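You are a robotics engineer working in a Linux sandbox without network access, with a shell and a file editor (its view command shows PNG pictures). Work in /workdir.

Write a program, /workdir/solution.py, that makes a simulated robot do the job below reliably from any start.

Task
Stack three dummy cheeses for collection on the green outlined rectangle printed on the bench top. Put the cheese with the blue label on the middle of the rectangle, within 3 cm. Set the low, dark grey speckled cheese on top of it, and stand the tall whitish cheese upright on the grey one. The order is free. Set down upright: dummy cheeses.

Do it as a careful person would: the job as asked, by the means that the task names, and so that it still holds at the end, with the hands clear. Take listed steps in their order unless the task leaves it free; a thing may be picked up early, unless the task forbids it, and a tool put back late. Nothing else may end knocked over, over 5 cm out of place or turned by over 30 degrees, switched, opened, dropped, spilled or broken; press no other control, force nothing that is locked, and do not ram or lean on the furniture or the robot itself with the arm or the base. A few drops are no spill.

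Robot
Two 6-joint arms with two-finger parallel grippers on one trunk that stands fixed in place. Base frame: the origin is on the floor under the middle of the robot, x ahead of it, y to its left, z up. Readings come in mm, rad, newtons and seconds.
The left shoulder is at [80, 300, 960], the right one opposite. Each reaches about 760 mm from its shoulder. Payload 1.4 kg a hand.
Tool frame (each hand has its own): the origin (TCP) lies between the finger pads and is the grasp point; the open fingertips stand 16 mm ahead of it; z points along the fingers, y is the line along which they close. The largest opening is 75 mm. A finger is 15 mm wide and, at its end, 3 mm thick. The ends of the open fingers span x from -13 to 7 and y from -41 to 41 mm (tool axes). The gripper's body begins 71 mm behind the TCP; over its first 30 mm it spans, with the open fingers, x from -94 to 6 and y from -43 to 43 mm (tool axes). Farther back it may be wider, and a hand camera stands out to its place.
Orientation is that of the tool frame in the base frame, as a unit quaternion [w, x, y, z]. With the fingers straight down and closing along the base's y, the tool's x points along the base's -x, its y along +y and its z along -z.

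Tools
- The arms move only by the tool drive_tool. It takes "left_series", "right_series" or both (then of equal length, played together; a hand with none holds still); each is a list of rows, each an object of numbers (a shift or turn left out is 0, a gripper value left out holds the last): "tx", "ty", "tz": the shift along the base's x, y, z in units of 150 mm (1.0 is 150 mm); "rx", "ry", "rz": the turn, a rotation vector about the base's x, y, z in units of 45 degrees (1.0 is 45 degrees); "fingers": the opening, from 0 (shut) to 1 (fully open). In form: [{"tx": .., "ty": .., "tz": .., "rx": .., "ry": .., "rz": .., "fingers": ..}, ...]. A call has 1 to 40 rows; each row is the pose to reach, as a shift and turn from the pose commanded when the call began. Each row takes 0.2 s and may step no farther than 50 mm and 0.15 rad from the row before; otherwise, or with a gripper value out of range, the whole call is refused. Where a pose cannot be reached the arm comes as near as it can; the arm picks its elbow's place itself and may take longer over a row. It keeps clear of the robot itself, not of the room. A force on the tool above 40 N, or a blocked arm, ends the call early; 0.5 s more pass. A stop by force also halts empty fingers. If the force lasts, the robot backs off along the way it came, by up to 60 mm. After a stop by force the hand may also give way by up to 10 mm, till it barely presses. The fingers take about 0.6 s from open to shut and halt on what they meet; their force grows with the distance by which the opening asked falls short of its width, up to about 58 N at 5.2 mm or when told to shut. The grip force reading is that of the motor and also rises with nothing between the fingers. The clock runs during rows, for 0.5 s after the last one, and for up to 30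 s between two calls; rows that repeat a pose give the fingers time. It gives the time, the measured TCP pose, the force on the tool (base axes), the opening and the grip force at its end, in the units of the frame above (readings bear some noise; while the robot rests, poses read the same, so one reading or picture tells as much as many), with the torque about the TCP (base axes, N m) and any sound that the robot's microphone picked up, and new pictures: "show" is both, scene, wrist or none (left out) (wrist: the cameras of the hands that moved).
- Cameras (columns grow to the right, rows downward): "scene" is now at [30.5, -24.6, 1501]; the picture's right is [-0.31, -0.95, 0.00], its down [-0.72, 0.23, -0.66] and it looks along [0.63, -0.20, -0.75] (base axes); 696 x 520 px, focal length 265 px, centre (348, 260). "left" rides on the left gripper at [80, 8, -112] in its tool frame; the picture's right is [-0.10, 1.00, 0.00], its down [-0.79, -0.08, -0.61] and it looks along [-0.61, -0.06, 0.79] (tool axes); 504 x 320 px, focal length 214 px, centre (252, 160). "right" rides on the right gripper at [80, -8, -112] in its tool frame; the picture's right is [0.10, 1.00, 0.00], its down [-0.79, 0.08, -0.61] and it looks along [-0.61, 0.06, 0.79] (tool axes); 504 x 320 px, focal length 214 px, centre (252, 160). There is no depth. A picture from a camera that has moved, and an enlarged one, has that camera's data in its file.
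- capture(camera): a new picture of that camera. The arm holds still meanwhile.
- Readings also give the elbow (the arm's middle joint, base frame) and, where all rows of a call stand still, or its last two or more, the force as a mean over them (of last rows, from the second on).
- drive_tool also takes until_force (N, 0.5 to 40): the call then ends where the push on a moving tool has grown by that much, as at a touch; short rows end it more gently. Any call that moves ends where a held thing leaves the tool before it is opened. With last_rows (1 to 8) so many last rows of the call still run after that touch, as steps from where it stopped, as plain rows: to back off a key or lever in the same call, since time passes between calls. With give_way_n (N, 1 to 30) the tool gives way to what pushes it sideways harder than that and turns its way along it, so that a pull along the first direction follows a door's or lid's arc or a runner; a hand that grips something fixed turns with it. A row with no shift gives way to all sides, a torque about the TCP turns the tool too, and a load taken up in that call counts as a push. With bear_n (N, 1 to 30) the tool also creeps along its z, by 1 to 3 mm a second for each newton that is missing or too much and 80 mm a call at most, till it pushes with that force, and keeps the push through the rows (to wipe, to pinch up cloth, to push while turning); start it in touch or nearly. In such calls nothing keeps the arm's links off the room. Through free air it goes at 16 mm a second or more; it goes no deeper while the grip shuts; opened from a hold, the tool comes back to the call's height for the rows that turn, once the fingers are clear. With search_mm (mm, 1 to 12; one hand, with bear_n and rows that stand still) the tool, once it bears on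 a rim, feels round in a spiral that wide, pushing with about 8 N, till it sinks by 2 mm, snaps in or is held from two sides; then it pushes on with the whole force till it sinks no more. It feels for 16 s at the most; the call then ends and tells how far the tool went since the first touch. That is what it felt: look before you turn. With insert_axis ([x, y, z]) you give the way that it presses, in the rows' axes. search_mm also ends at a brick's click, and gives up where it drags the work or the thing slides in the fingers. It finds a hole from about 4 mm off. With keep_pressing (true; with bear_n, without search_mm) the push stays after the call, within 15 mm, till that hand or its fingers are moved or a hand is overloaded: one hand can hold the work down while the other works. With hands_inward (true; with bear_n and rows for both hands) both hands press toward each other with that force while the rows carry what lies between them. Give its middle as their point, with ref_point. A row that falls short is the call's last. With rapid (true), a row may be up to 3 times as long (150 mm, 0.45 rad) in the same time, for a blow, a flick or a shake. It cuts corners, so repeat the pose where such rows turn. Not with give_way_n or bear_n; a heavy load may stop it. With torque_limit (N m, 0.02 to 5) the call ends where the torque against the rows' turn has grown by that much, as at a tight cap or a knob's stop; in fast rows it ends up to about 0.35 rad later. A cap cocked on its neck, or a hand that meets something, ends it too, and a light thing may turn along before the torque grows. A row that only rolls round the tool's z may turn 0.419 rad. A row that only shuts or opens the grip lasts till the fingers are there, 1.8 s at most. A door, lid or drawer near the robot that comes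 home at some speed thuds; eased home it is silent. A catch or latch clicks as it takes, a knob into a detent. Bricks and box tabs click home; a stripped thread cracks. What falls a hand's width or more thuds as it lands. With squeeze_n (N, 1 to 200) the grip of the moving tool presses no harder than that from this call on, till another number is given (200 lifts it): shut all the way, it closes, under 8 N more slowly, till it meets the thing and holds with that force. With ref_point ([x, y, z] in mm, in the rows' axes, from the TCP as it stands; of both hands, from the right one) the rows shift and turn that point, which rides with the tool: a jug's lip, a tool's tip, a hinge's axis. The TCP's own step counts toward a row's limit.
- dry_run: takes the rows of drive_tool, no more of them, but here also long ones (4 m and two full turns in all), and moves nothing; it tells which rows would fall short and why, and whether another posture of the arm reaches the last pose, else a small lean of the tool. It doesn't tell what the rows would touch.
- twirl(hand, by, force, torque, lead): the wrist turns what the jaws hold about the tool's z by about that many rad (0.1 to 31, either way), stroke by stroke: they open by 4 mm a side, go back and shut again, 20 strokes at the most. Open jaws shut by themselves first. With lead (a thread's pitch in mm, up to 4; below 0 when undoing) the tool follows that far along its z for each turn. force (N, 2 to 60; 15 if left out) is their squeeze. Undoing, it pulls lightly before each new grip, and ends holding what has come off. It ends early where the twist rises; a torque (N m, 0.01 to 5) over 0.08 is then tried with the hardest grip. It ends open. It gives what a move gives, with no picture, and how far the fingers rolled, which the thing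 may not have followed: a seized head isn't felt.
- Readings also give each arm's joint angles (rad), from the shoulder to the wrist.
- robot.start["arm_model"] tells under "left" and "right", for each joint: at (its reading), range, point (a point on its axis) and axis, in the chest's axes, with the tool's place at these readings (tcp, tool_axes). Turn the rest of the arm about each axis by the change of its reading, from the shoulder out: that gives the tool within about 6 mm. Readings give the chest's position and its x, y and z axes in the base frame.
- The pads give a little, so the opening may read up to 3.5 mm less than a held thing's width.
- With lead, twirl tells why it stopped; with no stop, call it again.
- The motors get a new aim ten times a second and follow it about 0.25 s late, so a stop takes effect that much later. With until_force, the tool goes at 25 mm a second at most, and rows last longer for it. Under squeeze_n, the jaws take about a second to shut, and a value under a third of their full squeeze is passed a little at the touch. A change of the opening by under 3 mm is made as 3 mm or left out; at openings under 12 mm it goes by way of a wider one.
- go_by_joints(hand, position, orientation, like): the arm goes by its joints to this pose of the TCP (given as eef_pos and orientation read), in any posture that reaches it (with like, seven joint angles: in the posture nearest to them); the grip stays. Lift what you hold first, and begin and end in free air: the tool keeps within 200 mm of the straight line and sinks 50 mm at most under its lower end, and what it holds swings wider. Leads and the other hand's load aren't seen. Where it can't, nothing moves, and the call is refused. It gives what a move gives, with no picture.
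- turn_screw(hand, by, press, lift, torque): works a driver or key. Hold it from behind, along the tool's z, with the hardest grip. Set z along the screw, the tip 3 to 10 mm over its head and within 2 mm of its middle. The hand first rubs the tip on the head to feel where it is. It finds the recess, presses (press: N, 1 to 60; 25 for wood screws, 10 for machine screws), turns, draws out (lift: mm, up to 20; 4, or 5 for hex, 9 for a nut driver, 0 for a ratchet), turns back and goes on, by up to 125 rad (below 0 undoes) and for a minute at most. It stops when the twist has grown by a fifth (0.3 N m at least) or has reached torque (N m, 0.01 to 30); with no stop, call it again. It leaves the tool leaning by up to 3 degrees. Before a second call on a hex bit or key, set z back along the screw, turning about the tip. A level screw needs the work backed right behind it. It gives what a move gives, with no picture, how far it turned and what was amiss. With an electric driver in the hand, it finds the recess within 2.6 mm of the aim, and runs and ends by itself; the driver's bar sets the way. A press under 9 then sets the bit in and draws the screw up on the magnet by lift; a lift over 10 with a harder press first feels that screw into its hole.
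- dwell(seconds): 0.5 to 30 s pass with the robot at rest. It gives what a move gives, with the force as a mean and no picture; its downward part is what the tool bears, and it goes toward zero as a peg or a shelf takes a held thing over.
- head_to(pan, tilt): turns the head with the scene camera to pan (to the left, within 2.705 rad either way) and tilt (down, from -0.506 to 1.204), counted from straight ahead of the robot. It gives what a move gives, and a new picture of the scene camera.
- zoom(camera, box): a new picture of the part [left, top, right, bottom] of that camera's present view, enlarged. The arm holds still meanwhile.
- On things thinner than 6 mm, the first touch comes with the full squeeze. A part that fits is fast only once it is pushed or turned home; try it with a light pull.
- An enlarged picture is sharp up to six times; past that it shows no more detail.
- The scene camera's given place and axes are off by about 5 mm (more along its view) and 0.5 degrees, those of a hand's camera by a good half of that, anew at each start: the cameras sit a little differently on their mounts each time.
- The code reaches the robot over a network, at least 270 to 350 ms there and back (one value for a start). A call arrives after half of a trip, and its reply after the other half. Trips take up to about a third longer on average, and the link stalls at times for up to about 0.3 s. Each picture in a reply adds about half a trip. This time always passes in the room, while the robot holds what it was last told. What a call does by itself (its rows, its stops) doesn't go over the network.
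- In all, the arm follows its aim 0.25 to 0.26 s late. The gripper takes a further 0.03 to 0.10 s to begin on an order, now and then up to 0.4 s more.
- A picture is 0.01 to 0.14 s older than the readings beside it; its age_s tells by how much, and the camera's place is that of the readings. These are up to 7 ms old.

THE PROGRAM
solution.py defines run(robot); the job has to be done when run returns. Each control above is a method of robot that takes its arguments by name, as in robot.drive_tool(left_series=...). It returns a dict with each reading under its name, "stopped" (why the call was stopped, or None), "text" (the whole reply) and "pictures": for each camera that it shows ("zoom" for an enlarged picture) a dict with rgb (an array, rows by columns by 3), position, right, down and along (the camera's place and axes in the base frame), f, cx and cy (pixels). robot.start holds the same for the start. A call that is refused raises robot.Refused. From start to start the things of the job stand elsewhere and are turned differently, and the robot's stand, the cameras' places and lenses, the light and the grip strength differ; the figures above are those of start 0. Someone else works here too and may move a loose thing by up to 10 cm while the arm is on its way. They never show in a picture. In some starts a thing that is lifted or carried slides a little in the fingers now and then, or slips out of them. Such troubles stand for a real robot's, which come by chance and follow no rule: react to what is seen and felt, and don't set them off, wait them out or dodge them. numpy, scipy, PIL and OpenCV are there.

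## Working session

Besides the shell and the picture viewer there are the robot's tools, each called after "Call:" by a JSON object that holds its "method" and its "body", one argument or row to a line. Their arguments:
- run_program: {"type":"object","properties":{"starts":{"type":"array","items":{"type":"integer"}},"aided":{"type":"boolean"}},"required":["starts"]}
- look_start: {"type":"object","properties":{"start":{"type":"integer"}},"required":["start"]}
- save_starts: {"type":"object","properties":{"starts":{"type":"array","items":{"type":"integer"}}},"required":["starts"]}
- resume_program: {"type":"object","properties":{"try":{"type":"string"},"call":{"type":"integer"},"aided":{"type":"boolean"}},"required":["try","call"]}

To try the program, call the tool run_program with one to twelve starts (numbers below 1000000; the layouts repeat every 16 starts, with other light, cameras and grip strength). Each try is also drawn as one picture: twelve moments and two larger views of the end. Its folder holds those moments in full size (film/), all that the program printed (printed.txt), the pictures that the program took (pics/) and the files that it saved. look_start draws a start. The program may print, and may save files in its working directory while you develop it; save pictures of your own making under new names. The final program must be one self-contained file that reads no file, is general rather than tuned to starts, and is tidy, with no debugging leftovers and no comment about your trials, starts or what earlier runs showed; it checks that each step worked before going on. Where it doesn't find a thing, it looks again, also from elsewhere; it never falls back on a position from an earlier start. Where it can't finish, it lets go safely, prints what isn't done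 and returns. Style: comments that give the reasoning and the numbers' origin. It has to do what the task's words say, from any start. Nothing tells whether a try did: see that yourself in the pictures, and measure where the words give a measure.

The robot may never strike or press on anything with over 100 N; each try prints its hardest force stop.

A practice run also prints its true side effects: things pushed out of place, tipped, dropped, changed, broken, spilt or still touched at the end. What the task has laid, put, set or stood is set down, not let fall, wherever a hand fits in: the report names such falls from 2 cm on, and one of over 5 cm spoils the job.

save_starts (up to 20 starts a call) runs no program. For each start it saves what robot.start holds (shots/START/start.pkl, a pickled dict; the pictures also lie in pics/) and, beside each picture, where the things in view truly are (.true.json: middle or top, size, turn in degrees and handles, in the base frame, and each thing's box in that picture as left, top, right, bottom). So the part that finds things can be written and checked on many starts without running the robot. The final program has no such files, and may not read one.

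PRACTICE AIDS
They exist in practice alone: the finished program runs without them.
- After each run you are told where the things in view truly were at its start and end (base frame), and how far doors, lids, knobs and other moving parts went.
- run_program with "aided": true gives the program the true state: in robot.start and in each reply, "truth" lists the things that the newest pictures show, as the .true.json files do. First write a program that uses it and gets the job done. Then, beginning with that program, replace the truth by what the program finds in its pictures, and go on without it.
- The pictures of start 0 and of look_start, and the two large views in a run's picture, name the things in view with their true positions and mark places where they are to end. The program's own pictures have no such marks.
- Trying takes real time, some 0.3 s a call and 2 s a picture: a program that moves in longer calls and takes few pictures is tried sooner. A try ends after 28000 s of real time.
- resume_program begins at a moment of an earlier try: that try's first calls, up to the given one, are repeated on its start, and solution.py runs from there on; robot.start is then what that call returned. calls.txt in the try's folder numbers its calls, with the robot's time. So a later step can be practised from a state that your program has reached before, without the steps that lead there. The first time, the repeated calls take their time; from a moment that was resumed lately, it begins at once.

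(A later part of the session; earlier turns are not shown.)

```bash
cd /workdir/dev; cat src/c_hand.py src/d_plan.py
```

```text
# ------------------------------------------------------------------- hands
# A pose is [x, y, z, azimuth, lean]: the fingers close along a level line and point toward the
# azimuth, leaning up from straight down. Straight down, the arms would not reach the cheeses.

def attitude(poses):
    """The tool's axes, as columns, at a pose (or several)."""
    return turn(poses[..., 3:4] * UP) @ turn((np.pi - poses[..., 4:5]) * [0, 1, 0])


def pose_of(place, axes):
    _, across, along = axes.T
    azimuth = np.arctan2(-across[0], across[1])
    return np.r_[place, azimuth, np.arctan2(along @ heading(azimuth), -along[2])]


def shifted(poses, by):
    moved = np.array(poses, float)
    moved[..., :3] += by
    return moved


def backed_off(poses, distance):
    """A pose drawn back along the fingers."""
    return shifted(poses, -distance * attitude(poses)[..., 2])


# The edge of an open finger as its camera sees it, up the inside, over the tip and down the
# outside (tool axes; traced from hand pictures).
FINGER_EDGE = np.array([(-33.5, 38.5, -20), (-19.5, 37.8, -3), (-5.5, 37.5, 13), (6, 37.8, 16), (6.5, 39.7, 16),
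                        (7.5, 42.5, -2), (7.5, 46.4, -17.6), (7.5, 53, -32), (7.5, 59.8, -49)])


def finger_offset(views):
    """How far the dark, open fingers seem from their true place, in views given in tool axes."""
    legs = np.diff(FINGER_EDGE, axis=0)
    points = (FINGER_EDGE[:-1] + np.linspace(0.1, 0.9, 4)[:, None, None] * legs).reshape(-1, 3)
    ways = np.tile(unit(legs), (4, 1))
    points, ways = np.r_[points, points * [1, -1, 1]], np.r_[ways, ways * [-1, 1, -1]]

    def contrast(view, offsets):
        out = 1.2 * unit(view.pixel(points + ways) - view.pixel(points))[:, ::-1] * [1, -1]
        light = np.log(blur(view.rgb.max(-1), 0.7) + 20)
        pixels = view.pixel(points + offsets[:, None])
        return np.tanh(2 * (sample(light, pixels + out) - sample(light, pixels - out))).sum(1)

    best = np.zeros(3)
    for steps in (np.arange(-11, 12), np.arange(-1, 1.1, 0.25)):
        offsets = best + grid(steps, steps, steps)
        best = offsets[sum(contrast(view, offsets) for view in views).argmax()]
    return best


# Friction holds a loaded hand anywhere from 0 to 20 mm under its aim, and that changes on the way.
RISING_LAG = 12.0
SQUEEZE = 20.0  # newtons: many times a dummy's weight, a third of the full grip


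class Trouble(Exception):
    """A step did not work."""


class Hand:
    """One arm, driven in the frame in which the head camera sees the bench."""

    def __init__(self, robot, side):
        self.robot, self.side = robot, side
        self.foot = np.array([*robot.start["arm_model"][side]["point"][0][:2], 0.0])
        self.shoulder_z = robot.start["chest position"][2]
        self.reply = robot.start
        # What calibration finds: the true tool is the read one turned by twist (tool axes) and
        # moved by drift (base axes); the true camera is the given one moved by mount (tool axes).
        self.twist, self.drift, self.mount = np.eye(3), np.zeros(3), np.zeros(3)
        self.calibrated, self.finger_views = False, []
        # Rows count from the commanded pose, which the soft joints trail by some millimetres.
        self.aim = self.read()
        self.trim = np.zeros(3)
        self.load = None  # the cheese last gripped, counted from the TCP: ahead, aside and up
        self.failed_picks = []

    def read(self):
        w, x, y, z = self.reply[self.side + "_orientation"]
        return np.array(self.reply[self.side + "_eef_pos"], float), Rotation.from_quat([x, y, z, w]).as_matrix()

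    def opening(self):
        return self.reply[self.side + "_opening"]

    def tcp(self):
        return self.read()[0] + self.drift

    def axes(self):
        return self.read()[1] @ self.twist

    def pose(self):
        return pose_of(self.tcp(), self.axes())

    def aimed_pose(self):
        """The pose that, if asked for, leaves the command as it is."""
        return pose_of(self.aim[0] + self.drift - self.trim, self.aim[1] @ self.twist)

    def holds(self):
        """Whether the opening fits the load: it reads 1 to 4 mm under the width, less if gripped off the middle."""
        # After a slip, the fingers may have shut again on the top of the cheese where it landed.
        slipped = "left the tool" in (self.reply.get("stopped") or "")
        return -12 < self.opening() - 2 * self.load.kind.radius < 4 and not slipped

    def load_at(self, pose):
        """The held cheese with the hand at a pose, if it hasn't shifted in the fingers."""
        swing = turn(pose[3] * UP)
        return Cheese(self.load.kind, pose[:3] + swing @ self.load.middle, swing @ self.load.up)

    def bearing(self, point):
        return np.arctan2(point[1] - self.foot[1], point[0] - self.foot[0])

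    def reach_left(self, poses):
        """Millimetres to spare at each pose, before the arm is straight or a wrist joint at its end.

        From robot.start["arm_model"]: the TCP lies at (43.2, 0, 166.5) from where the last two axes
        cross, that point 74 mm from the wrist's pitch axis, the shoulder 20 mm out from the foot;
        upper arm and forearm are 264 and 252.2 mm long, the forearm cranked by 0.24 rad.
        """
        tool = attitude(poses) @ self.twist.T
        cross = poses[..., :3] - self.drift - tool @ [43.2, 0, 166.5] - self.foot - self.shoulder_z * UP
        out = unit(cross * [1, 1, 0])
        side = np.cross(UP, out)
        swing = (tool[..., 2] * side).sum(-1)
        link = unit(tool[..., 2] - swing[..., None] * side)
        hinge = np.cross(side, link)
        roll = np.arctan2((hinge * tool[..., 1]).sum(-1), (hinge * tool[..., 0]).sum(-1))
        wrist = cross - 74 * link - 20 * out
        stretch = np.linalg.norm(wrist, axis=-1)
        forearm = (np.arctan2((wrist * out).sum(-1), wrist[..., 2]) + 0.24
                   + np.arccos(np.clip((stretch ** 2 + 252.2 ** 2 - 264 ** 2) / (2 * 252.2 * stretch), -1, 1)))
        pitch = np.pi - np.arctan2((link * out).sum(-1), -link[..., 2]) - forearm
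        joints = np.min([1.536 - np.abs(pitch), 1.2 - np.abs(np.arcsin(swing)), 2.059 - np.abs(roll)], 0)
        return np.minimum(516 - stretch, 150 * joints)

    def leaned(self, pose, lean):
        """A pose at another lean with the fingers truly in the same place: the twist acts about the wrist."""
        other, lever = np.r_[pose[:4], lean], np.array([43.2, 0, 166.5 + 74])
        return shifted(other, (attitude(pose) - attitude(other)) @ (lever - lever @ self.twist))

    def drive(self, rows, **options):
        self.reply = self.robot.drive_tool(**{self.side + "_series": rows}, **options)
        if self.reply["stopped"]:
            # After a stop, the robot counts from the measured pose instead.
            self.aim, self.trim = self.read(), np.zeros(3)
        return self.reply["stopped"]

    def follow(self, path, step=40.0):
        """Go through poses by straight legs, at most step mm a row. Tells why it stopped early, if so."""
        path = shifted(np.atleast_2d(path), self.trim)
        # Past its reach the arm would end at another command than the one given, so keep 3 mm inside.
        path = shifted(path, np.clip(self.reach_left(path) - 3, -20, 0)[:, None] * heading(self.bearing(path.T)))
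        place, axes = self.aim
        aims = []
        for goal, goal_axes in zip(path[:, :3] - self.drift, attitude(path) @ self.twist.T):
            rotation = Rotation.from_matrix(goal_axes @ axes.T).as_rotvec()
            count = int(max(np.linalg.norm(goal - place) / step, np.linalg.norm(rotation) / 0.13)) + 1
            aims += [(place + part * (goal - place), turn(part * rotation) @ axes)
                     for part in np.arange(1, count + 1) / count]
            place, axes = goal, goal_axes
        for first in range(0, len(aims), 38):
            chunk = aims[first:first + 38]
            rows = [np.r_[(place - self.aim[0]) / 150,
                          Rotation.from_matrix(axes @ self.aim[1].T).as_rotvec(degrees=True) / 45]
                    for place, axes in [self.aim] + chunk + chunk[-1:]]
            # The soft arm swings once in about three rows, and friction would hold it where it has
            # overshot to. A mean over three rows starts and stops it without a swing.
            rows = ndimage.uniform_filter1d(np.array(rows), 3, axis=0, mode="nearest")
            if stopped := self.drive([dict(zip(("tx", "ty", "tz", "rx", "ry", "rz"), row.tolist())) for row in rows]):
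                return stopped
            self.aim = chunk[-1]
        return None

    def move(self, path, step=40.0):
        """Go through free air, and make sure of having got there."""
        stopped = self.follow(path, step)
        miss = np.linalg.norm(self.tcp() - np.atleast_2d(path)[-1, :3])
        if stopped:
            raise Trouble(f"a move was {stopped.split(';')[0]}")
        if miss > 20 + RISING_LAG:
            raise Trouble(f"the {self.side} hand ended {miss:.0f} mm from its goal")

    def creep(self, path):
        """Go through poses a call at a time, aiming each past its goal by what friction left of the last."""
        for pose in np.atleast_2d(path):
            self.move(pose, 15)
            miss = pose[:3] - self.tcp()
            # With a load, a rising arm trails by up to 20 mm.
            self.trim = np.clip(self.trim + 0.8 * miss, -12, [12, 12, 24])
        return miss @ turn(pose[3] * UP)

    def settle(self, pose, within):
        """Creep to a pose, till it is within so many mm (ahead, aside, up). Gives what is still missing."""
        for _ in range(4):
            miss = self.creep(pose)
            if np.all(np.abs(miss) < within):
                break
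        return miss

    def rise(self, pose):
        """Get at least as high as a pose, aimed so that the hand stays about that high on a level way."""
        for lag in RISING_LAG * np.array([1.0, 1.5, 2.0]):
            self.trim[2] = lag
            self.move(pose, 15)
            if self.tcp()[2] > pose[2] - 5:
                return
        raise Trouble(f"the {self.side} hand did not rise far enough")

    def touch_down(self, height):
        """Lower a held thing till it is borne, which is expected at some height of the TCP; then ease the push.

        Friction swamps the force reading, so the touch shows by the hand no longer following. The arm
        is soft, about 0.35 N a millimetre: each step past the touch adds about 1 N.
        """
        stalls = 0
        # Down to 35 mm past that: the arm's lag and the steps that show the touch.
        for _ in np.arange(self.tcp()[2], height - 35, -2.5):
            before = self.tcp()[2]
            if self.follow(shifted(self.aimed_pose(), -2.5 * UP)):
                return
            stalls = stalls + 1 if before - self.tcp()[2] < 1.2 else 0
            # Friction stalls a step too, so a touch that comes early has to last.
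            gap = self.tcp()[2] - height
            if stalls >= (1 if gap < 4 else 2 if gap < 8 else 8):
                self.follow(shifted(self.aimed_pose(), 2 * stalls * UP))
                return
        raise Trouble(f"the {self.side} hand found nothing to set its cheese on")

    def fingers(self, opening, **options):
        self.drive([{"fingers": opening}], **options)

    def grip(self, cheese, pose):
        """Shut the fingers, which are at a pose, on a cheese."""
        self.fingers(0.0, squeeze_n=SQUEEZE)
        swing = turn(-pose[3] * UP)
        self.load = Cheese(cheese.kind, swing @ (cheese.middle - pose[:3]), swing @ cheese.up)
        if not self.holds():
            raise Trouble(f"the fingers did not close on the {cheese.kind.name} cheese")

    def note_fingers(self):
        """Keep a picture of the open fingers; several, with different backgrounds, show their whole edge."""
        place, axes = self.read()
        picture = self.robot.capture(camera=self.side)["pictures"][self.side]
        self.finger_views.append(View(picture).correct(axes.T, place, -place))

    def look(self, points):
        """An enlarged picture of some points by this hand's camera, with the camera put where it truly is."""
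        place, axes = self.read()
        in_tool = (points - self.tcp()) @ self.axes() - self.mount
        view = View(zoom(self.robot, self.side, self.finger_views[-1], in_tool))
        view.at = view.at + axes @ self.mount
        return view.correct(axes @ self.twist @ axes.T, place, self.drift)

    def sight(self, cheeses, others):
        """Where some cheeses seem to be from this hand, each within about 20 mm of where it is expected."""
        view = self.look(around(np.vstack([cheese.skin for cheese in cheeses]), 17))
        starts = grid((-9, 0, 9), (-9, 0, 9)) @ view.axes[:2]
        found = []
        for cheese in cheeses:
            rest = found + cheeses[len(found) + 1:] + others
            fits = [fit_cheese(view, cheese.moved(start), rest) for start in starts]
            # Of two outlines that fit about as well, the nearer is the likelier.
            found.append(max(fits, key=lambda fit: fit.match - 0.005 * np.linalg.norm(fit.middle - cheese.middle)))
        return found

    def weighed(self, shift, point):
        """A shift seen at a point, less a third of it along the sight, where a size gives it only to 2 or 3 mm."""
        sight = unit(point - self.tcp() - self.axes() @ self.finger_views[-1].at)
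        return shift - sight * (sight @ shift) / 3

    def locate(self, cheese, others, allowed):
        """How far off a cheese seems to be from this hand, which must not be more than allowed."""
        seen, = self.sight([cheese], others)
        shift = self.weighed(seen.middle - cheese.middle, cheese.middle)
        if seen.match < GOOD_MATCH or np.linalg.norm(shift) > allowed:
            raise Trouble(f"the {cheese.kind.name} cheese is not where it was")
        return shift

    def calibrate(self, mark_axes, mark):
        """With the rectangle in sight: fix the camera by the fingers, then the hand by the rectangle."""
        self.twist, self.drift = np.eye(3), np.zeros(3)
        self.note_fingers()
        self.mount = -finger_offset(self.finger_views)
        place, axes = self.read()
        close = self.look(around(mark + OUTLINE @ mark_axes.T, 30))
        share, seen_axes, seen = sight_outline(close, mark_axes, mark, place)
        error = mark_axes @ seen_axes.T
        drift = mark + error @ (place - seen) - place
        # Parts of three sides at least, and errors within twice what the arms are said to have.
        if share > 0.55 and np.linalg.norm(drift) < 35 and Rotation.from_matrix(error).magnitude() < np.radians(12):
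            self.twist, self.drift, self.calibrated = axes.T @ error @ axes, drift, True
        return self.calibrated


# ---------------------------------------------------------------- planning

def hand_balls():
    """The open hand as balls (x, y, z, radius; tool axes), from the robot's description.

    The camera is a 24 mm cube behind its lens, on a stalk. When the hand leans it hangs
    underneath, 136 mm behind the TCP, and is what limits the lean near the bench.
    """
    def chain(first, last, count):
        return np.linspace(first, last, count)

    half = np.r_[chain((3, 40, 12, 4), (0, 44, -20, 7), 5), chain((-2, 47, -35, 10), (-6, 51, -69, 13), 3),
                 chain((-10, 40, 8, 4), (-80, 51, -69, 13), 6), chain((-10, 15, -86, 18), (-10, 45, -86, 18), 2),
                 [(85, 8, -118, 15)]]
    middle = np.r_[chain((70, 0, -121, 13), (0, 0, -121, 13), 5), chain((-43, 0, -110, 38), (-43, 0, -190, 38), 3)]
    return np.r_[half, half * [1, -1, 1, 1], middle]


HAND_BALLS = hand_balls()
CAMERA_BALL = HAND_BALLS[HAND_BALLS[:, 0].argmax()]
# The ways to grip: the lean, and how much higher than usual and how far short of the cheese's axis the TCP is.
# The last three take it by the fingertips, which leaves the camera room to lean farther and reaches 30 mm more.
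GRIPS = np.array([(lean, 0, 0) for lean in range(34, 62, 2)] + [(53, 5, 8), (55.5, 9, 9), (58, 13, 10)])
LEANS, HIGHER, SHORT = np.radians(GRIPS[:, 0]), GRIPS[:, 1], GRIPS[:, 2]
SWINGS = np.radians(np.arange(-60, 61, 10))  # of the fingers, off the line from the arm's foot
SPARE_REACH = 10.0   # room for the trims and for what the hand camera corrects
LOOK_BACK = 100.0    # from this far back along the fingers the hand camera sees a cheese whole
CLOSE_LOOK = 45.0    # this far back the fingertips are still clear of the cheese, were it 14 mm aside
DETOUR_COST = 35.0   # a second move is worth about this many millimetres of missing room
CARRY_GAP = 16.0     # under a carried cheese: enough for the hand's error, and harmless if it slips
LEAST_ROOM = 3.0     # between the open hand and a cheese that it is not to touch
MOST_NUDGE = 14.0    # a finger's thickness and the jaws' spare width: enough to part cheeses that touch


def balls_at(poses):
    return poses[..., None, :3] + HAND_BALLS[:, :3] @ np.swapaxes(attitude(poses), -1, -2)


def hand_room(poses, others):
    """The least gap, at each pose, between the hand and some cheeses; below 0, how far they overlap."""
    balls = balls_at(poses)
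    room = np.full(poses.shape[:-1], np.inf)
    for other in others:
        room = np.minimum(room, (other.gap(balls) - HAND_BALLS[:, 3]).min(-1))
    return room


def sight_room(poses, others, bench):
    """By how much the camera, coming to each pose, sees past other cheeses to the middle of one on the bench there."""
    tool = attitude(poses)
    eye = backed_off(poses, CLOSE_LOOK)[:, :3] + tool @ (CAMERA_BALL[:3] * [1, 0, 1])
    middle = poses[:, :3] * [1, 1, 0] + (bench + BLUE.grip) * UP
    # To 12 mm either side of it, so that over two thirds of its width show.
    lines = np.linspace(eye, [middle + side * tool[..., 1] for side in (-12, 12)], 16)
    room = np.full(len(poses), np.inf)
    for other in others:
        same_pile = other.distance(middle) < 1.5 * other.radius
        room = np.minimum(room, np.where(same_pile, np.inf, other.gap(lines).min((0, 1))))
    return room


def run_up(poses, others):
    """Where the last stretch to a grip begins: back along the fingers, with their tips just clear of the cheese.

    Where a neighbour leaves no room, it lies back on the level, so that a finger nudges the
    neighbour aside instead of coming down on it.
    """
    tight = hand_room(poses, others)[..., None] < LEAST_ROOM
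    return np.where(tight, shifted(poses, -45 * heading(poses[..., 3])), backed_off(poses, 28))


def camera_room(poses, bench):
    return poses[..., 2] + attitude(poses)[..., 2, :] @ CAMERA_BALL[:3] - CAMERA_BALL[3] - bench


def clear_heights(path, others, margin, load=None):
    """How high the TCP has to be along a path, to pass over the cheeses that come within a margin.

    load is the held cheese's (radius, depth under the TCP).
    """
    parts, radii = balls_at(path), HAND_BALLS[:, 3]
    depths = path[:, None, 2] - parts[..., 2] + radii
    if load:
        parts, radii = np.hstack([parts, path[:, None, :3]]), np.r_[radii, load[0]]
        depths = np.c_[depths, np.full(len(path), load[1])]
    heights = np.zeros(len(path))
    for other in others:
        gaps = other.distance(parts) - other.radius - radii
        # A cheese that is taken from beside another need not rise in order to draw away from it.
        near = gaps < (np.minimum(margin, gaps[0] - 1) if load else margin)
        heights = np.maximum(heights, (near * (other.top + depths + CARRY_GAP)).max(1))
    return heights


def straight(start, goal, step):
    """Poses at most a step apart; turning counts at the camera's distance from the TCP."""
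    length = max(np.linalg.norm((goal - start)[:3]), 140 * np.abs(goal - start)[3:].max())
    return np.linspace(start, goal, int(length / step) + 2)


def route(start, goal, others):
    """A straight way for the empty hand, raised wherever it passes near a cheese."""
    path = straight(start, goal, 25)
    # 55 mm to the side covers one step of the path and the corner that the trailing arm cuts.
    path[:, 2] = np.maximum(path[:, 2], clear_heights(path, others, 55) + RISING_LAG)
    return np.vstack([path, goal])


def carry_legs(start, goal, others, bench, load):
    """The way for a held cheese as level legs, which the hand joins by rising or sinking on the spot.

    The cheese stays just over the bench, except where it or the hand has to pass over another.
    """
    path = straight(start, goal, 5)
    lowest = bench + load[1] + CARRY_GAP
    # Rise three steps early, as a rising hand wanders by some millimetres; never dip between two rises.
    need = ndimage.maximum_filter1d(clear_heights(path, others, 12, load), 7)
    need = np.minimum(np.maximum.accumulate(need), np.maximum.accumulate(need[::-1])[::-1])
    # Three heights do: over the bench, over a cheese, and a little raised for the camera's sake.
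    high = ndimage.binary_dilation(need > lowest + 20, iterations=2)
    path[:, 2] = np.select([high, need > lowest], [need.max(), need[~high].max(initial=lowest)], lowest)
    return np.split(path, np.flatnonzero(np.diff(path[:, 2])) + 1)


def pose_cost(hand, poses, others, bench, least_room):
    """How awkward it is to come down along the fingers to each pose and rise from it; inf if it can't be."""
    way_in = [backed_off(poses, LOOK_BACK), backed_off(poses, CLOSE_LOOK), run_up(poses, others)]
    reach = np.min([hand.reach_left(station) for station in way_in + [poses]], 0)
    to_lift = np.minimum(reach, hand.reach_left(shifted(poses, (CARRY_GAP + RISING_LAG) * UP)))
    # A nudge could topple the tall cheese.
    clear = np.min([hand_room(station, others) for station in way_in]
                   + [hand_room(poses, [other for other in others if other.kind is TALL])], 0)
    room = np.minimum(clear, hand_room(poses, others))
    under, sight = camera_room(poses, bench), sight_room(poses, others, bench)
    # Where a grip has failed on a cheese that is still there, another direction is the better bet.
    failures = sum(np.all(np.abs(poses - pick)[:, :4] < [15, 15, 15, 0.4], 1) for pick in hand.failed_picks)
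    # Each gap costs what it lacks of about twice the hand's usual error.
    cost = (np.maximum(22 - to_lift, 0) + 2 * np.maximum(22 - room, 0) + 1.5 * np.maximum(24 - under, 0)
            + np.maximum(12 - sight, 0) + 2 * DETOUR_COST * (failures + (room < LEAST_ROOM)))
    possible = (reach > SPARE_REACH) & (clear > LEAST_ROOM) & (room > least_room) & (under > 9) & (sight > 0)
    return np.where(possible, cost, np.inf)


def leaves_free(cheese, hand, pick, place, bench):
    """Whether a cheese leaves room for both ends of another's move, even if it is set down 10 mm off."""
    return np.isfinite(pose_cost(hand, np.array([pick, place]), [cheese], bench, LEAST_ROOM + 10)).all()


def grip_costs(hand, cheese, middles, others, bench, least_room):
    """For a cheese where it is and at more places, and for each way to grip: the best pose, and its cost."""
    poses = np.zeros((len(middles), len(GRIPS), len(SWINGS), 5))
    swings = np.tile(SWINGS, (len(middles), 1, 1))
    if cheese.tipped:
        # It will be turned with the fingers pointing straight out from the arm's foot.
        swings[1:] = 0
    if cheese.lying:
        # Only fingers that point along its axis, either way, close on its round side.
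        swings[0] = np.arctan(np.tan(np.arctan2(cheese.up[1], cheese.up[0]) - hand.bearing(cheese.middle)))
    poses[..., 3] = hand.bearing(middles.T)[:, None, None] + swings
    poses[..., 4] = LEANS[:, None]
    poses[..., :3] = middles[:, None, None] - SHORT[:, None, None] * heading(poses[..., 3])
    poses[..., 2] += cheese.grip + HIGHER[:, None] - cheese.height / 2
    costs = pose_cost(hand, poses.reshape(-1, 5), others, bench, np.repeat(least_room, len(GRIPS) * len(SWINGS)))
    costs = costs.reshape(poses.shape[:3]) + 15 * np.abs(swings) + 2 * DETOUR_COST * (SHORT[:, None] > 0)
    return costs.min(2), np.take_along_axis(poses, costs.argmin(2)[..., None, None], 2)[:, :, 0]


def way_cost(hand, pick, place, others, bench, load):
    """How high a cheese has to be carried, and so how far it would fall if it slipped; inf if out of reach."""
    way = np.vstack(carry_legs(pick, place, others, bench, load))
    if hand.reach_left(way).min() < 0:
        return np.inf
    # Height that the goal itself asks for counts less.
    return np.maximum(way[:, 2, None] - CARRY_GAP - [bench + load[1], place[2]], 0).mean(0) @ [0.1, 0.4]


def plan_turn(hand, middles, others, bench, edge):
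    """For a tipped cheese at each of some places: the least and most that a hand on it can lean, and the cost.

    The hand can lean far only where its camera hangs out over the bench's front edge, which is
    given as a point on it and the way onto the bench.
    """
    leans = np.radians(np.arange(10, 105))
    poses = np.zeros((len(middles), len(leans), 5))
    poses[..., :2], poses[..., 2] = middles[:, None, :2], bench + TALL.grip
    poses[..., 3], poses[..., 4] = hand.bearing(middles.T)[:, None], leans
    balls = balls_at(poses)
    under = (np.maximum(balls[..., 2] - bench, (edge[0] - balls) @ edge[1]) - HAND_BALLS[:, 3]).min(-1)
    room = hand_room(poses, others).min(1)
    possible = (hand.reach_left(poses) > 3) & (np.minimum.accumulate(under, 1) > 12)
    least, most = np.where(possible, leans, np.pi).min(1), np.where(possible, leans, 0).max(1)
    # A cheese rocks on by itself from 28 degrees short of a quarter turn; the soft joints lose 6 of those.
    short = 90 - np.degrees(most - least)
    cost = 4 * np.maximum(short - 8, 0) + 2 * np.maximum(22 - room, 0)
    return least, most, np.where((short < 18) & (room > 10), cost, np.inf)


def plan_move(hands, cheese, goals, spots, others, bench, edge):
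    """The moves, each (hand, pick pose, place pose), that bring a cheese to one of some goals, or [].

    The lean is the same at both ends of a move, so that the cheese stays level. Where no hand can
    do both ends well with one lean, the cheese goes by way of a free spot on the bench.
    """
    middles = np.vstack([cheese.middle, goals, spots])
    ends = np.arange(1, 1 + len(goals))
    # Only picking up may nudge a neighbour.
    least_room = np.r_[-MOST_NUDGE, np.full(len(middles) - 1, LEAST_ROOM)]
    costs, poses = map(np.array, zip(*(grip_costs(hand, cheese, middles, others, bench, least_room) for hand in hands)))
    if cheese.tipped:
        costs[:, ends] += [plan_turn(hand, middles[ends], others, bench, edge)[2][:, None] for hand in hands]

    def best_move(start, targets):
        """(cost, [move]) from one of the middles to the best of some others."""
        lengths = np.linalg.norm(middles[targets] - middles[start], axis=1)
        totals = costs[:, [start]] + costs[:, targets] + 0.02 * lengths[:, None]
        least, best = np.inf, []
        # Ways are slow to rate, so only those between the best ends are.
        for which, target, grip in np.transpose(np.unravel_index(np.argsort(totals, axis=None)[:40], totals.shape)):
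            if totals[which, target, grip] >= least:
                break
            hand, pick, place = hands[which], poses[which, start, grip], poses[which, targets[target], grip]
            load = cheese.radius + SHORT[grip], cheese.grip + HIGHER[grip]
            cost = totals[which, target, grip] + way_cost(hand, pick, place, others, bench, load)
            if cost < least:
                least, best = cost, [(hand, pick, place)]
        return least, best

    least, best = best_move(0, ends)
    for spot in range(1 + len(goals), len(middles)):
        (there, first), (onward, second) = best_move(0, [spot]), best_move(spot, ends)
        if there + onward + DETOUR_COST < least:
            least, best = there + onward + DETOUR_COST, first + second
    return best
```

```bash
cd /workdir/dev; cat src/e_job.py; cat mk.sh; cat src/x_drop.py src/x_turn.py
```

```text
# -------------------------------------------------------------------- head

class Head:
    """The scene camera. Its first sight of the rectangle, set level, is the frame for the whole job."""

    # Pan and tilt: at the bench ahead, then, to look again, to either side and nearer.
    GAZES = ((0.0, 0.82), (0.4, 0.82), (-0.4, 0.82), (0.0, 1.05))

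    def __init__(self, robot):
        self.robot = robot
        self.whole = self.mark = self.mark_axes = None
        self.correction = np.eye(3), np.zeros(3)

    def look(self, points):
        return View(zoom(self.robot, "scene", self.whole, points)).correct(*self.correction)

    def overview(self):
        """The part of the view that holds the arms' reach, enlarged: the whole view misses thin lines."""
        half = 0.21 * np.array(self.whole.rgb.shape[1::-1])
        return self.look(self.whole.at + 800 * self.whole.ray(self.whole.centre + [-half, half]))

    def turn_to(self, gaze):
        """Turn the head and fix its camera by the rectangle. Tells whether the rectangle showed."""
        self.correction = np.eye(3), np.zeros(3)
        self.whole = View(self.robot.head_to(pan=gaze[0], tilt=gaze[1])["pictures"]["scene"])
        axes, middle = search_outline(self.overview())[1:] if self.mark is None else (self.mark_axes, self.mark)
        close = self.look(around(middle + OUTLINE @ axes.T, 15))
        share, axes, middle = fit_outline(close, green_ink(close, close.scale(middle)), axes, middle)
        # Parts of three sides at least, lying level within 4 degrees.
        if share < 0.55 or axes[2, 2] < np.cos(np.radians(4)):
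            return False
        if self.mark is None:
            self.mark, self.mark_axes = middle, turn(np.arctan2(axes[1, 0], axes[0, 0]) * UP)
        self.correction = self.mark_axes @ axes.T, middle, self.mark - middle
        self.whole.correct(*self.correction)
        return True

    def front_edge(self):
        """A point on the bench's front edge, which runs along the rectangle's long side, and the way onto the bench."""
        along, inward, _ = self.mark_axes.T
        inward = inward * np.sign(inward @ self.mark)
        points = self.mark - (MARK_HALF[1] + np.arange(8, 120))[:, None] * inward
        lines = points[:, None] + np.arange(-100, 101, 5)[:, None] * along
        view = self.look(lines.reshape(-1, 3))
        light = np.median(sample(view.rgb.mean(-1), view.pixel(lines)), axis=1)
        # The bench's front face is darker than its top by a quarter or more.
        return points[np.argmax(np.r_[light[:-1] < 0.85 * light[0], True])], inward

    def cheeses(self, feet, fallen):
        """The three cheeses by kind, or None: each wrinkled patch near the arms' feet gets a close look."""
        patches = wrinkled_patches(self.overview(), self.mark + 0.7 * OUTLINE @ self.mark_axes.T)
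        # The arms reach 700 mm, and the bench behind a cheese lies up to 40 mm farther.
        patches = [patch[np.linalg.norm((patch[:, None] - feet)[..., :2], axis=-1).min(1) < 740] for patch in patches]
        piles, found = [], None
        for patch in sorted(filter(len, patches), key=lambda patch: np.linalg.norm(patch.mean(0) - self.mark))[:8]:
            # The cheeses lie between the bench and the camera, so their own size is margin enough.
            view = self.look(around(patch, 45))
            piles += piles_in(view, patch, fallen)
            found = choose_piles(piles, view.at)
            if found and all(cheese.match > SURE_MATCH for cheese in found.values()):
                break
        return found


# --------------------------------------------------------------------- job

HAND_ERROR = 24.0  # the most that a calibrated hand is off by; a cheese that seems farther off has moved
ON_MARK = 20.0     # the task allows 30 mm; the rest is for the camera's error
ON_CHEESE = 10.0   # a third of a cheese's radius, so that the stack stands firm
ELBOW_ROOM = 95.0  # between two cheeses' middles, for a finger to pass between them
CROWDED = 80.0     # nearer than this they hinder each other; the 15 mm between the two allow for errors
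MOST_MOVES = 14    # three do when all goes well


class Job:
    """Looks, makes the one move that is due, and looks again, till the stack is seen to stand."""

    def __init__(self, robot):
        self.robot = robot
        self.head = Head(robot)
        self.hands = [Hand(robot, "right"), Hand(robot, "left")]
        self.cheeses = {}
        self.fallen = set()  # the kinds that have slipped and have no label to show that they are still upright
        self.bench = self.edge = None
        self.footing = []  # places known to be bench top

    def do(self):
        if not any(self.head.turn_to(gaze) for gaze in Head.GAZES):
            raise Trouble("the green rectangle was not found")
        self.bench = self.head.mark[2]
        self.footing += list(self.head.mark + OUTLINE @ self.head.mark_axes.T)
        for hand in self.hands:
            self.prepare(hand)
        if not any(hand.calibrated for hand in self.hands):
            raise Trouble("neither hand's camera found the rectangle")
        for _ in range(MOST_MOVES):
            self.survey()
            if not self.misplaced():
                return
            self.transfer(*self.next_move())
        self.survey()
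        if self.misplaced():
            raise Trouble("too many moves went wrong")

    def park(self, hand, height=170.0):
        """Go to where the hand is clear of the cheeses, the other arm and the head's view."""
        lean = np.radians(45 + 0.15 * (height - 170))
        hand.trim = np.zeros(3)
        hand.move(route(hand.pose(), np.r_[hand.foot + [400, 0, self.bench + height], 0, lean], self.cheeses.values()))

    def prepare(self, hand):
        """Bring a hand up from before the bench, and calibrate it over the rectangle."""
        hand.move(shifted(hand.pose(), max(self.bench + 60 - hand.tcp()[2], 0) * UP))
        hand.note_fingers()
        self.park(hand)
        hand.note_fingers()
        azimuth = hand.bearing(self.head.mark)
        # From these distances and heights the rectangle lies between the fingers and the picture's edge.
        for back, height, lean in ((170, 175, 33), (140, 200, 28), (210, 220, 36)):
            pose = np.r_[self.head.mark - back * heading(azimuth) + height * UP, azimuth, np.radians(lean)]
            nearer = pose + np.arange(40)[:, None] * np.r_[-5 * heading(azimuth) - 2 * UP, 0, 0.008]
            hand.move(nearer[np.argmax(hand.reach_left(nearer) > 10)])
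            if hand.calibrate(self.head.mark_axes, self.head.mark):
                break
        self.park(hand)

    def survey(self):
        """Find the three cheeses; if need be with the hands lifted out of the view, and the head turned."""
        feet = [hand.foot for hand in self.hands]
        found = self.head.cheeses(feet, self.fallen)
        if not found:
            for hand in self.hands:
                self.park(hand, 280)
            looks = (self.head.cheeses(feet, self.fallen) for gaze in Head.GAZES if self.head.turn_to(gaze))
            found = next(filter(None, looks), None)
        if not found:
            self.cheeses = {}
            raise Trouble("the three cheeses could not all be found standing")
        self.cheeses = found
        self.footing += [cheese.middle for cheese in found.values() if cheese.base < self.bench + 5]
        if any(cheese.tipped for cheese in found.values()):
            self.edge = self.head.front_edge()

    def goal(self, kind):
        """Where a cheese's middle belongs, as the one under it stands now."""
        if kind is BLUE:
            return self.head.mark + kind.height / 2 * UP
        under = self.cheeses[STACK[STACK.index(kind) - 1]]
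        return np.r_[under.middle[:2], under.top + kind.height / 2]

    def misplaced(self):
        """The kinds still to be stacked, from the bottom up."""
        for storey, kind in enumerate(STACK):
            cheese, allowed = self.cheeses.get(kind), ON_MARK if kind is BLUE else ON_CHEESE
            if not cheese or cheese.tipped or np.linalg.norm(cheese.middle - self.goal(kind)) > allowed:
                return STACK[storey:]
        return ()

    def others(self, cheese):
        return [other for other in self.cheeses.values() if other.kind is not cheese.kind]

    def free_spots(self, cheese):
        """Places for a cheese's middle, well inside what is known to be bench, that are in nothing's way."""
        # The rectangle is printed square to the bench's edges, so a box square to it round the known places is bench.
        known = (self.footing - self.head.mark) @ self.head.mark_axes[:, :2]
        spots = grid(*[np.arange(-400, 401, 20)] * 2, [cheese.height / 2])
        free = np.all((spots[:, :2] > known.min(0) + 12) & (spots[:, :2] < known.max(0) - 12), 1)
        spots = self.head.mark + spots @ self.head.mark_axes.T
        for other in self.others(cheese):
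            free &= other.distance(spots) > ELBOW_ROOM
        if cheese.kind is not BLUE:
            free &= np.linalg.norm((spots - self.head.mark)[:, :2], axis=1) > ELBOW_ROOM
        return spots[free & (cheese.distance(spots) > 30)]

    def plan(self, cheese, goals, without=None):
        """The moves to one of some goals, as plan_move gives them; if so asked, as though another cheese were gone."""
        others = [other for other in self.others(cheese) if other is not without]
        if not goals or any(other.is_over(cheese) for other in others):
            return []
        hands = [hand for hand in self.hands if hand.calibrated]
        return plan_move(hands, cheese, goals, self.free_spots(cheese), others, self.bench, self.edge)

    def next_move(self):
        """(cheese, hand, pick pose, place pose): the next cheese to its place, or what hinders that aside."""
        cheeses = [self.cheeses[kind] for kind in STACK]
        storey = STACK.index(self.misplaced()[0])
        stacked, due, later = cheeses[:storey], cheeses[storey], cheeses[storey + 1:]
        goal = self.goal(due.kind)
        in_the_way = [other for other in later if other.is_over(due) or other.distance(goal) < CROWDED]
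        # A tipped cheese first goes to where it can be turned.
        goals = list(self.free_spots(due)) if due.tipped else [goal]
        if not in_the_way and (moves := self.plan(due, goals)):
            return due, *moves[0]
        # Taking the stack's top cheese off again is the last resort.
        for other in (in_the_way or later) + stacked[-1:]:
            freed = self.plan(due, goals, without=other)
            if freed or in_the_way or other.distance(due.middle) < CROWDED:
                spots = [spot for spot in self.free_spots(other)
                         if all(leaves_free(Cheese(other.kind, spot), *move, self.bench) for move in freed)]
                if moves := self.plan(other, spots):
                    return other, *moves[0]
        raise Trouble(f"no hand can bring the {due.kind.name} cheese to its place")

    def transfer(self, cheese, hand, pick, place):
        """One move. Even if it fails, it ends with the cheese set down and the hand parked."""
        others, depth = self.others(cheese), None
        try:
            depth = self.grasp(hand, cheese, pick, others)
            self.carry(hand, depth, place, others)
            self.set_down(hand, place, others)
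            if cheese.tipped:
                self.turn_up(hand, hand.load_at(place), others)
        except (Trouble, self.robot.Refused) as trouble:
            print(f"Looking again, because {trouble}.")
            if depth is None:
                hand.failed_picks.append(pick)
            elif hand.holds():
                self.put_back(hand, depth, pick, others)
            elif cheese.kind is not BLUE:
                self.fallen.add(cheese.kind)
        self.withdraw(hand)

    def put_back(self, hand, depth, pick, others):
        """Set a held cheese down where it came from or, failing that, where it is."""
        try:
            self.carry(hand, depth, pick, others)
            self.set_down(hand, pick, others)
        except (Trouble, self.robot.Refused):
            if hand.holds():
                # Every way lies over the bench, so the cheese is down after this even if no touch is felt.
                with contextlib.suppress(Trouble):
                    hand.touch_down(self.bench + depth)

    def withdraw(self, hand):
        """Let go and leave along the fingers, so that they brush nothing."""
        if hand.opening() < 70:
            hand.fingers(1.0)
        hand.move(backed_off(hand.aimed_pose(), LOOK_BACK), 15)
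        self.park(hand)

    def grasp(self, hand, cheese, pick, others):
        """Come down on a cheese, steering by the hand's camera, and grip it. Gives its depth under the TCP."""
        kind, base, last_stretch = cheese.kind, cheese.base, run_up(pick, others) - pick
        hand.move(route(hand.pose(), backed_off(pick, LOOK_BACK), others + [cheese]))
        # The hand's error changes little on the way down.
        for back, allowed in ((LOOK_BACK, HAND_ERROR), (CLOSE_LOOK, HAND_ERROR / 2)):
            if back < LOOK_BACK:
                hand.creep([backed_off(pick, (LOOK_BACK + back) / 2), backed_off(pick, back)])
            shift = hand.locate(cheese, others, allowed)
            cheese, pick = cheese.moved(shift), shifted(pick, shift)
        # The open jaws have 6 mm to spare on either side.
        hand.settle(pick + last_stretch, (6, 2, 6))
        miss = hand.creep([pick + 0.4 * last_stretch, pick])
        if np.linalg.norm(miss) > 4 and np.linalg.norm(hand.creep(pick)) > 5:
            raise Trouble(f"the fingers did not get down beside the {kind.name} cheese")
        hand.grip(cheese, pick)
        return hand.tcp()[2] - base

    def carry(self, hand, depth, goal, others):
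        """Bring the held cheese to just over a pose. The hand goes on only once it has truly risen."""
        kind, slid = hand.load.kind, 0.0
        load = hand.load.radius + hand.load.middle[0], depth
        for leg in carry_legs(hand.aimed_pose(), goal, others, self.bench, load):
            hand.rise(shifted(leg[0], slid * UP))
            if leg[0, 2] - depth > self.bench + GREY.height:
                # Before passing over another cheese, see whether this one has slid down in the fingers.
                expected = hand.load_at(hand.pose())
                seen, = hand.sight([expected], others)
                slid = np.clip(expected.base - seen.base, 0, 20) if seen.match > GOOD_MATCH else 10.0
                if slid > 4:
                    hand.rise(shifted(leg[0], slid * UP))
            hand.move(shifted(leg[-1], slid * UP), 20)
            if not hand.holds():
                raise Trouble(f"the {kind.name} cheese slipped")

    def set_down(self, hand, place, others):
        """Line the held cheese up with its place by the hand's camera, and lower it till it is borne."""
        spot = hand.load_at(place).middle - hand.load.height / 2 * UP
        under = [other for other in others if other.distance(spot) < 5 and abs(other.top - spot[2]) < 5]
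        beside = [other for other in others if other.distance(spot) > 1.5 * other.radius]
        held = hand.load_at(hand.pose())
        for gap in (9.0, 4.0):
            # Seen in one picture, the two cheeses share the hand's error, which so drops out.
            seen, *below = hand.sight([held] + under, beside)
            if seen.match > GOOD_MATCH:
                held = held.moved(hand.weighed(seen.middle - held.middle, held.middle))
            for lower in below:
                shift = hand.weighed(lower.middle - under[0].middle, lower.middle)
                if lower.match < GOOD_MATCH or np.linalg.norm(shift) > HAND_ERROR:
                    raise Trouble(f"the {lower.kind.name} cheese is not where it was")
                under, spot = [under[0].moved(shift)], spot + shift
            before = hand.tcp()
            place = np.r_[before + spot - np.r_[held.middle[:2], held.base], place[3:]]
            hand.settle(shifted(place, gap * UP), (3, 2, 5))
            held = held.moved(hand.tcp() - before)
        hand.touch_down(place[2])

    def turn_up(self, hand, cheese, others):
        """Right a tipped cheese that rests between the fingers, and end with them open at their present lean."""
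        (least,), (most,), _ = plan_turn(hand, cheese.middle[None], others, self.bench, self.edge)
        most = min(most, least + np.radians(85))
        azimuth, lean = hand.aimed_pose()[3:]
        try:
            while cheese.tipped:
                # Leaning farther turns a top from down to ahead, and from ahead to up; leaning less, from back to up.
                leans = (least, most) if cheese.up @ heading(azimuth) > -0.5 else (most, least)
                # 26 mm up at least, which keeps steep fingers' tips off the bench.
                pivot = np.r_[cheese.middle[:2], self.bench + max(cheese.height / 2 + 3, 26), azimuth, lean]
                shift = self.quarter_turn(hand, cheese, pivot, *leans, others)
                cheese = Cheese(cheese.kind, cheese.middle + shift, UP if cheese.lying else heading(azimuth))
                cheese = cheese.moved((self.bench - cheese.base) * UP)
        finally:
            hand.fingers(1.0)
            hand.move(hand.leaned(shifted(hand.aimed_pose(), 5 * UP), lean))

    def quarter_turn(self, hand, cheese, pivot, first, last, others):
        """Grip a cheese at one lean about a pose and set it down at another. Gives how far off it was found."""
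        hand.fingers(1.0)
        hand.creep(np.linspace(hand.aimed_pose(), hand.leaned(pivot, first), 4)[1:])
        shift = hand.locate(cheese, others, HAND_ERROR)
        pivot = shifted(pivot, shift)
        hand.settle(hand.leaned(pivot, first), (4, 2, 4))
        hand.grip(cheese.moved(shift), pivot)
        # Half way round, the cheese's edge is lowest: half a diagonal under its middle.
        pivot[2] += np.hypot(cheese.kind.radius, cheese.kind.height / 2) - cheese.height / 2
        hand.trim = np.zeros(3)
        hand.rise(hand.leaned(pivot, (3 * first + last) / 4))
        hand.move(hand.leaned(pivot, last))
        # Leaning so far, the hand is up to 15 mm off in height, so only a lasting touch is to count.
        hand.touch_down(self.bench)
        return shift


def run(robot):
    job = Job(robot)
    try:
        job.do()
    except (Trouble, robot.Refused) as trouble:
        print(f"Not done, because {trouble}. Not seen in place: the "
              + ", the ".join(kind.name for kind in job.misplaced()) + " cheese.")
#!/bin/sh
cd /workdir/dev/src
cat a_view.py b_cheese.py c_hand.py d_plan.py e_job.py > ../clean.py
if [ "$1" = dev ]; then cat ../clean.py x_dev.py $2 > /workdir/solution.py; else cp ../clean.py /workdir/solution.py; fi
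python3 -c "import ast;ast.parse(open('/workdir/solution.py').read())" && wc -l /workdir/solution.py

# dev only: let a cheese go over the edge of the one it is meant for, to see how it comes to lie
DROPS=3; WANT=GREY
_carry=Job.carry
def _drop(j,hand,depth,goal,others):
    kind=hand.load.kind
    rng=G.setdefault('rng',np.random.default_rng(int(j.head.mark[0]*1000)))
    want=G.setdefault('want',WANT)
    if kind is not want or G.get('drops',0)>=DROPS or goal[2]-depth<j.bench+20 or G.get('tipped'): return _carry(j,hand,depth,goal,others)
    G['drops']=G.get('drops',0)+1
    d=rng.uniform(28,40); way=unit((hand.tcp()-goal[:3])*[1,1,0])
    _carry(j,hand,depth,shifted(goal,d*way),others)
    hand.fingers(1.0); o=j.robot.dwell(seconds=1.5); hand.reply=dict(hand.reply,stopped='stopped: the held thing left the tool')
    G['pending']=(kind,d,hand.tcp()[2]-goal[2],way)
    raise Trouble('dropped on purpose')
Job.carry=_drop
def _after(j,o,*a):
    if G.get('pending'):
        kind,d,gap,way=G.pop('pending'); j.robot.capture(camera='scene')
        p=true(kind)-true(BLUE)
        print(f"DROP {NAME[kind]} d={d:.0f} gap={gap:.0f} along={p@way:.0f} aside={p@np.cross(UP,way):.0f} z={true(kind)[2]-j.bench:.0f} tilts",[tilt(k) for k in STACK])
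        if any((tilt(k) or 0)>15 for k in STACK): G['tipped']=True
wrap(Job,'transfer',_after)

def _peek(h,what):
    if not G.get('turning'): return
    G['r'].capture(camera='scene'); k=h.load.kind; e=G['job'].edge
    note('PEEK',what,'lean',round(np.degrees(h.pose()[4])),'tilt',tilt(k),'cheese-tcp',rel(h,true(k)-h.tcp()),'z',round(true(k)[2]-G['job'].bench),'e',round((true(k)-e[0])@e[1]),'open',h.opening(),'F',h.reply[h.side+'_ft_force'])
def _t0(j,h,c,o):
    G['turning']=True; p=h.pose(); q=plan_turn(h,c.middle[None],o,j.bench,j.edge)
    note('PEEK turn',h.side,'D',round(np.linalg.norm((c.middle-h.foot)[:2])),np.degrees(q[:2]).ravel(),q[2],'edge',round((j.head.mark-j.edge[0])@j.edge[1]),'comp',*[rel(h,(h.leaned(p,np.radians(l))-p)[:3]) for l in (15,92)]); _peek(h,'start')
wrap(Job,'turn_up',None,_t0)
wrap(Job,'withdraw',None,lambda j,h:(_peek(h,'end'),G.update(turning=False)))
wrap(Hand,'fingers',lambda h,o,v:_peek(h,f'fingers {v}'),lambda h,v:v==0 and _peek(h,'before grip'))
wrap(Hand,'touch_down',lambda h,o,v:_peek(h,'touched'),lambda h,v:_peek(h,'turned'))
```

```bash
cd /workdir/runs; ls | tail -20; cat ../dev/pk.sh; cat ../dev/sum.sh; cat ../dev/src/x_dev.py; cat ../dev/t40.py ../dev/t42.py
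```

```text
025_start200
025_start201
025_start202
025_start203
025_start204
025_start205
025_start206
025_start207
025_start208
025_start209
026_start201
026_start208
026_start209
026_start212
027_start212
027_start213
027_start215
027_start222
027_start223
027_start238
#!/bin/sh
for d in "$@"; do echo == $d; awk '/PEEK turn/{p=1} p&&(/PEEK/||/STOP/){print} /PEEK end/{p=0}' $d/notes.txt | grep -v "fingers 0\|start lean\|turned lean" | sed 's/  */ /g; s/\[ /[/g; s/ \]/]/g; s/PEEK //; s/ open .*//; s/cheese-tcp //' | cut -c1-150; done
#!/bin/sh
for d in "$@"; do echo "== $d"; grep -h "SURVEY\|PEEK\|MOVE\|PRINT\|STOP\|False" $d/notes.txt | sed 's/  */ /g; s/\[ /[/g; s/ \]/]/g; s/ err\[[^]]*\]//g; s/ t0//g' | cut -c1-170; done


# ===== development logging (not part of the final program)
import pickle, time
np.set_printoptions(suppress=True,precision=1,linewidth=200)
NAME={BLUE:'blue',GREY:'grey',TALL:'tall'}
class Spy:
    def __init__(s,r): s.r=r; s.start=r.start; s.Refused=r.Refused; s.truth={}; s.n=0; s.note(r.start)
    def note(s,o):
        t=o.get('truth') or []
        if isinstance(t,dict): t=t.get('things',[])
        for th in t: s.truth[th['name']]=th
    def __getattr__(s,n):
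        def f(**k):
            o=getattr(s.r,n)(**k); s.note(o); s.n+=1
            if o.get('stopped') or 'out of reach' in o['text'] or 'sound' in o['text']: note('STOP',o.get('stopped'),[l for l in o['text'].split('\n') if not l.startswith(('left_','right_','t:','chest','head','left joints','right joints'))])
            return o
        return f
    def T(s,n): return ([t for k,t in s.truth.items() if n in k and ('cheese' in k or 'mark' in k)] or [None])[0]
_out=open('notes.txt','w'); LOG=[]; G={}
def note(*a): print(G['r'].n,*a,file=_out,flush=True)
def true(k):
    r=G['r']; h=G['job'].head; g=r.T('green'); t=r.T(NAME[k])
    if not g or not t: return np.full(3,np.nan)
    dy=(np.arctan2(h.mark_axes[1,0],h.mark_axes[0,0])-np.radians(g['yaw'])+np.pi/2)%np.pi-np.pi/2
    return h.mark+turn(dy*UP)@(np.array(t['centre'])-g['top'])
def tilt(k): t=G['r'].T(NAME[k]); return t and t['tilt']
def rec(tag,view,**k):
    h=G['job'].head
    LOG.append(dict(tag=tag,n=G['r'].n,view=dict(view.__dict__,layers=None,rgb=view.rgb.astype(np.uint8)),true=h.mark is not None and {NAME[q]:true(q) for q in STACK},tilt={NAME[q]:tilt(q) for q in STACK},mark=(h.mark_axes,h.mark),**k))
def wrap(cls,name,after=None,before=None):
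    f=getattr(cls,name)
    def g(s,*a,**k):
        if before: before(s,*a)
        o=f(s,*a,**k)
        if after: after(s,o,*a)
        return o
    setattr(cls,name,g)
def rel(h,v): return v@turn(h.pose()[3]*UP)
wrap(Job,'__init__',lambda s,o,r:G.update(job=s))
wrap(Head,'look',lambda s,o,p:rec('head',o))
wrap(Hand,'look',lambda s,o,p:G.update(view=o))
def _sight(s,o,cs,others):
    rec('sight',G['view'],guess=[(NAME[c.kind],c.middle) for c in cs],others=[(NAME[c.kind],c.middle) for c in others])
    for c,g in zip(o,cs): note('   sight',NAME[c.kind],f'q{c.match:.2f}','vs guess',rel(s,c.middle-g.middle),'vs true',rel(s,c.middle-true(c.kind)),'vs tcp',rel(s,c.middle-s.tcp()),'tilt',tilt(c.kind))
wrap(Hand,'sight',_sight)
wrap(Hand,'calibrate',lambda s,o,*a:note(s.side,o,'twist',Rotation.from_matrix(s.twist).as_rotvec(degrees=True),'drift',s.drift,'mount',s.mount))
wrap(Hand,'follow',lambda s,o,p,*a:note('      to',np.atleast_2d(p)[-1,:3],'off',rel(s,s.tcp()-np.atleast_2d(p)[-1,:3]),'trim',rel(s,s.trim),'z',round(s.tcp()[2],1),'F',s.reply[s.side+'_ft_force'],s.opening()))
wrap(Hand,'fingers',lambda s,o,*a:note('   fingers',s.opening()))
wrap(Hand,'touch_down',lambda s,o,p:note('   touched',round(s.tcp()[2]-p,1)),lambda s,p:note('   touch_down',round(p,1)))
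wrap(Job,'survey',lambda s,o:note('SURVEY',round(time.process_time()),*[f"{NAME[k]} {c.middle-s.head.mark} q{c.match:.2f} err{c.middle-true(k)} t{tilt(k)}|" for k,c in s.cheeses.items()]))
wrap(Job,'transfer',None,lambda s,c,h,a,b:note('MOVE',NAME[c.kind],h.side,a[:3],np.degrees(a[3:]),b[:3],np.degrees(b[3:]),'reach',h.reach_left(np.array([a,b]))))
_print=print
def print(*a,**k):
    if not k: note('PRINT',*a)
    _print(*a,**k)
_run=run
def run(robot):
    G['r']=Spy(robot)
    try: _run(G['r'])
    finally: pickle.dump(LOG,open('log.pkl','wb'))
exec(open('clean.py').read())
from data import *
from mont import mont
ims=[]
for f in sorted(glob.glob('/workdir/runs/025*/log.pkl')):
    l=[l for l in pickle.load(open(f,'rb')) if l['tag']=='head' and l['true']][0]
    v=mkview(View,l['view']); A,m=l['mark']; inw=A[:,1]*np.sign(A[:,1]@m); left=np.cross(UP,inw)
    a=np.arange(-60,-170,-.25); b=np.arange(30,-30,-.5)
    P=m+a[:,None,None]*inw+b[None,:,None]*left
    im=cv2.remap(l['view']['rgb'],v.pixel(P).astype(np.float32),None,cv2.INTER_CUBIC)
    for t in (80,100,110,120,130): im[int((t-60)*4),:25]=(255,0,0)
    ims.append(im)
mont(ims,'/workdir/pics/a.png',10)
# offline planning with a tipped cheese
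import sys
src=open('t13.py').read().split("def play")[0]; exec(src)
from multiprocessing import Pool
def one(a):
    s,what,seed=a; rng=np.random.default_rng(seed*100+s); j=setup(s); m=j.head.mark
    inw=j.head.mark_axes[:,1]*np.sign(j.head.mark_axes[:,1]@m); j.edge=(m-117*inw,inw)
    for h in j.hands: h.twist=turn(np.radians(rng.normal(0,2.2,3))); h.drift=rng.normal(0,5,3)
    j.cheeses[BLUE]=Cheese(BLUE,m+18*UP)
    if what=='grey':
        way=unit((j.cheeses[GREY].middle-m)*[1,1,0]); j.cheeses[GREY]=Cheese(GREY,m+122*way+17*UP+np.r_[rng.normal(0,10,2),0],-UP)
    else:
        j.cheeses[GREY]=Cheese(GREY,m+53*UP)
        j.cheeses[TALL]=Cheese(TALL,m+rng.uniform(-70,70)*inw+rng.uniform(75,250)*np.cross(UP,inw)+26*UP,heading(rng.uniform(0,6.3)))
    j.footing+=[c.middle for c in j.cheeses.values()]
    out=[]; t=time.time(); worst=0
    for i in range(8):
        if not j.misplaced(): break
        t=time.time()
        try: c,h,a,b=j.next_move()
        except Trouble as e: out+=['FAIL '+str(e)]; break
        finally: worst=max(worst,time.time()-t)
        h.load=Cheese(c.kind,*[c.middle-a[:3],c.up]@turn(a[3]*UP)); n=h.load_at(b); txt=f"{c.kind.name[0]}{h.side[0]} l{np.degrees(a[4]):.0f} s{np.degrees(a[3]-h.bearing(a)):.0f}"
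        if c.tipped:
            lo,hi,cost=plan_turn(h,n.middle[None],j.others(c),930,j.edge)
            if np.isfinite(cost[0]): txt+=f" TURN l{np.degrees(lo[0]):.0f}-{np.degrees(hi[0]):.0f} c{cost[0]:.0f} e{(n.middle-j.edge[0])@inw:.0f} y{(n.middle-m)@np.cross(UP,inw):.0f}"; n=Cheese(c.kind,np.r_[n.middle[:2],930+c.kind.height/2])
        j.cheeses[c.kind]=n; out.append(txt)
    return s,m[:2],out,round(worst,1)
for r in Pool(2).imap(one,[(s,sys.argv[1],k) for s in eval(sys.argv[3]) for k in eval(sys.argv[2])]): print(*r,flush=True)
```

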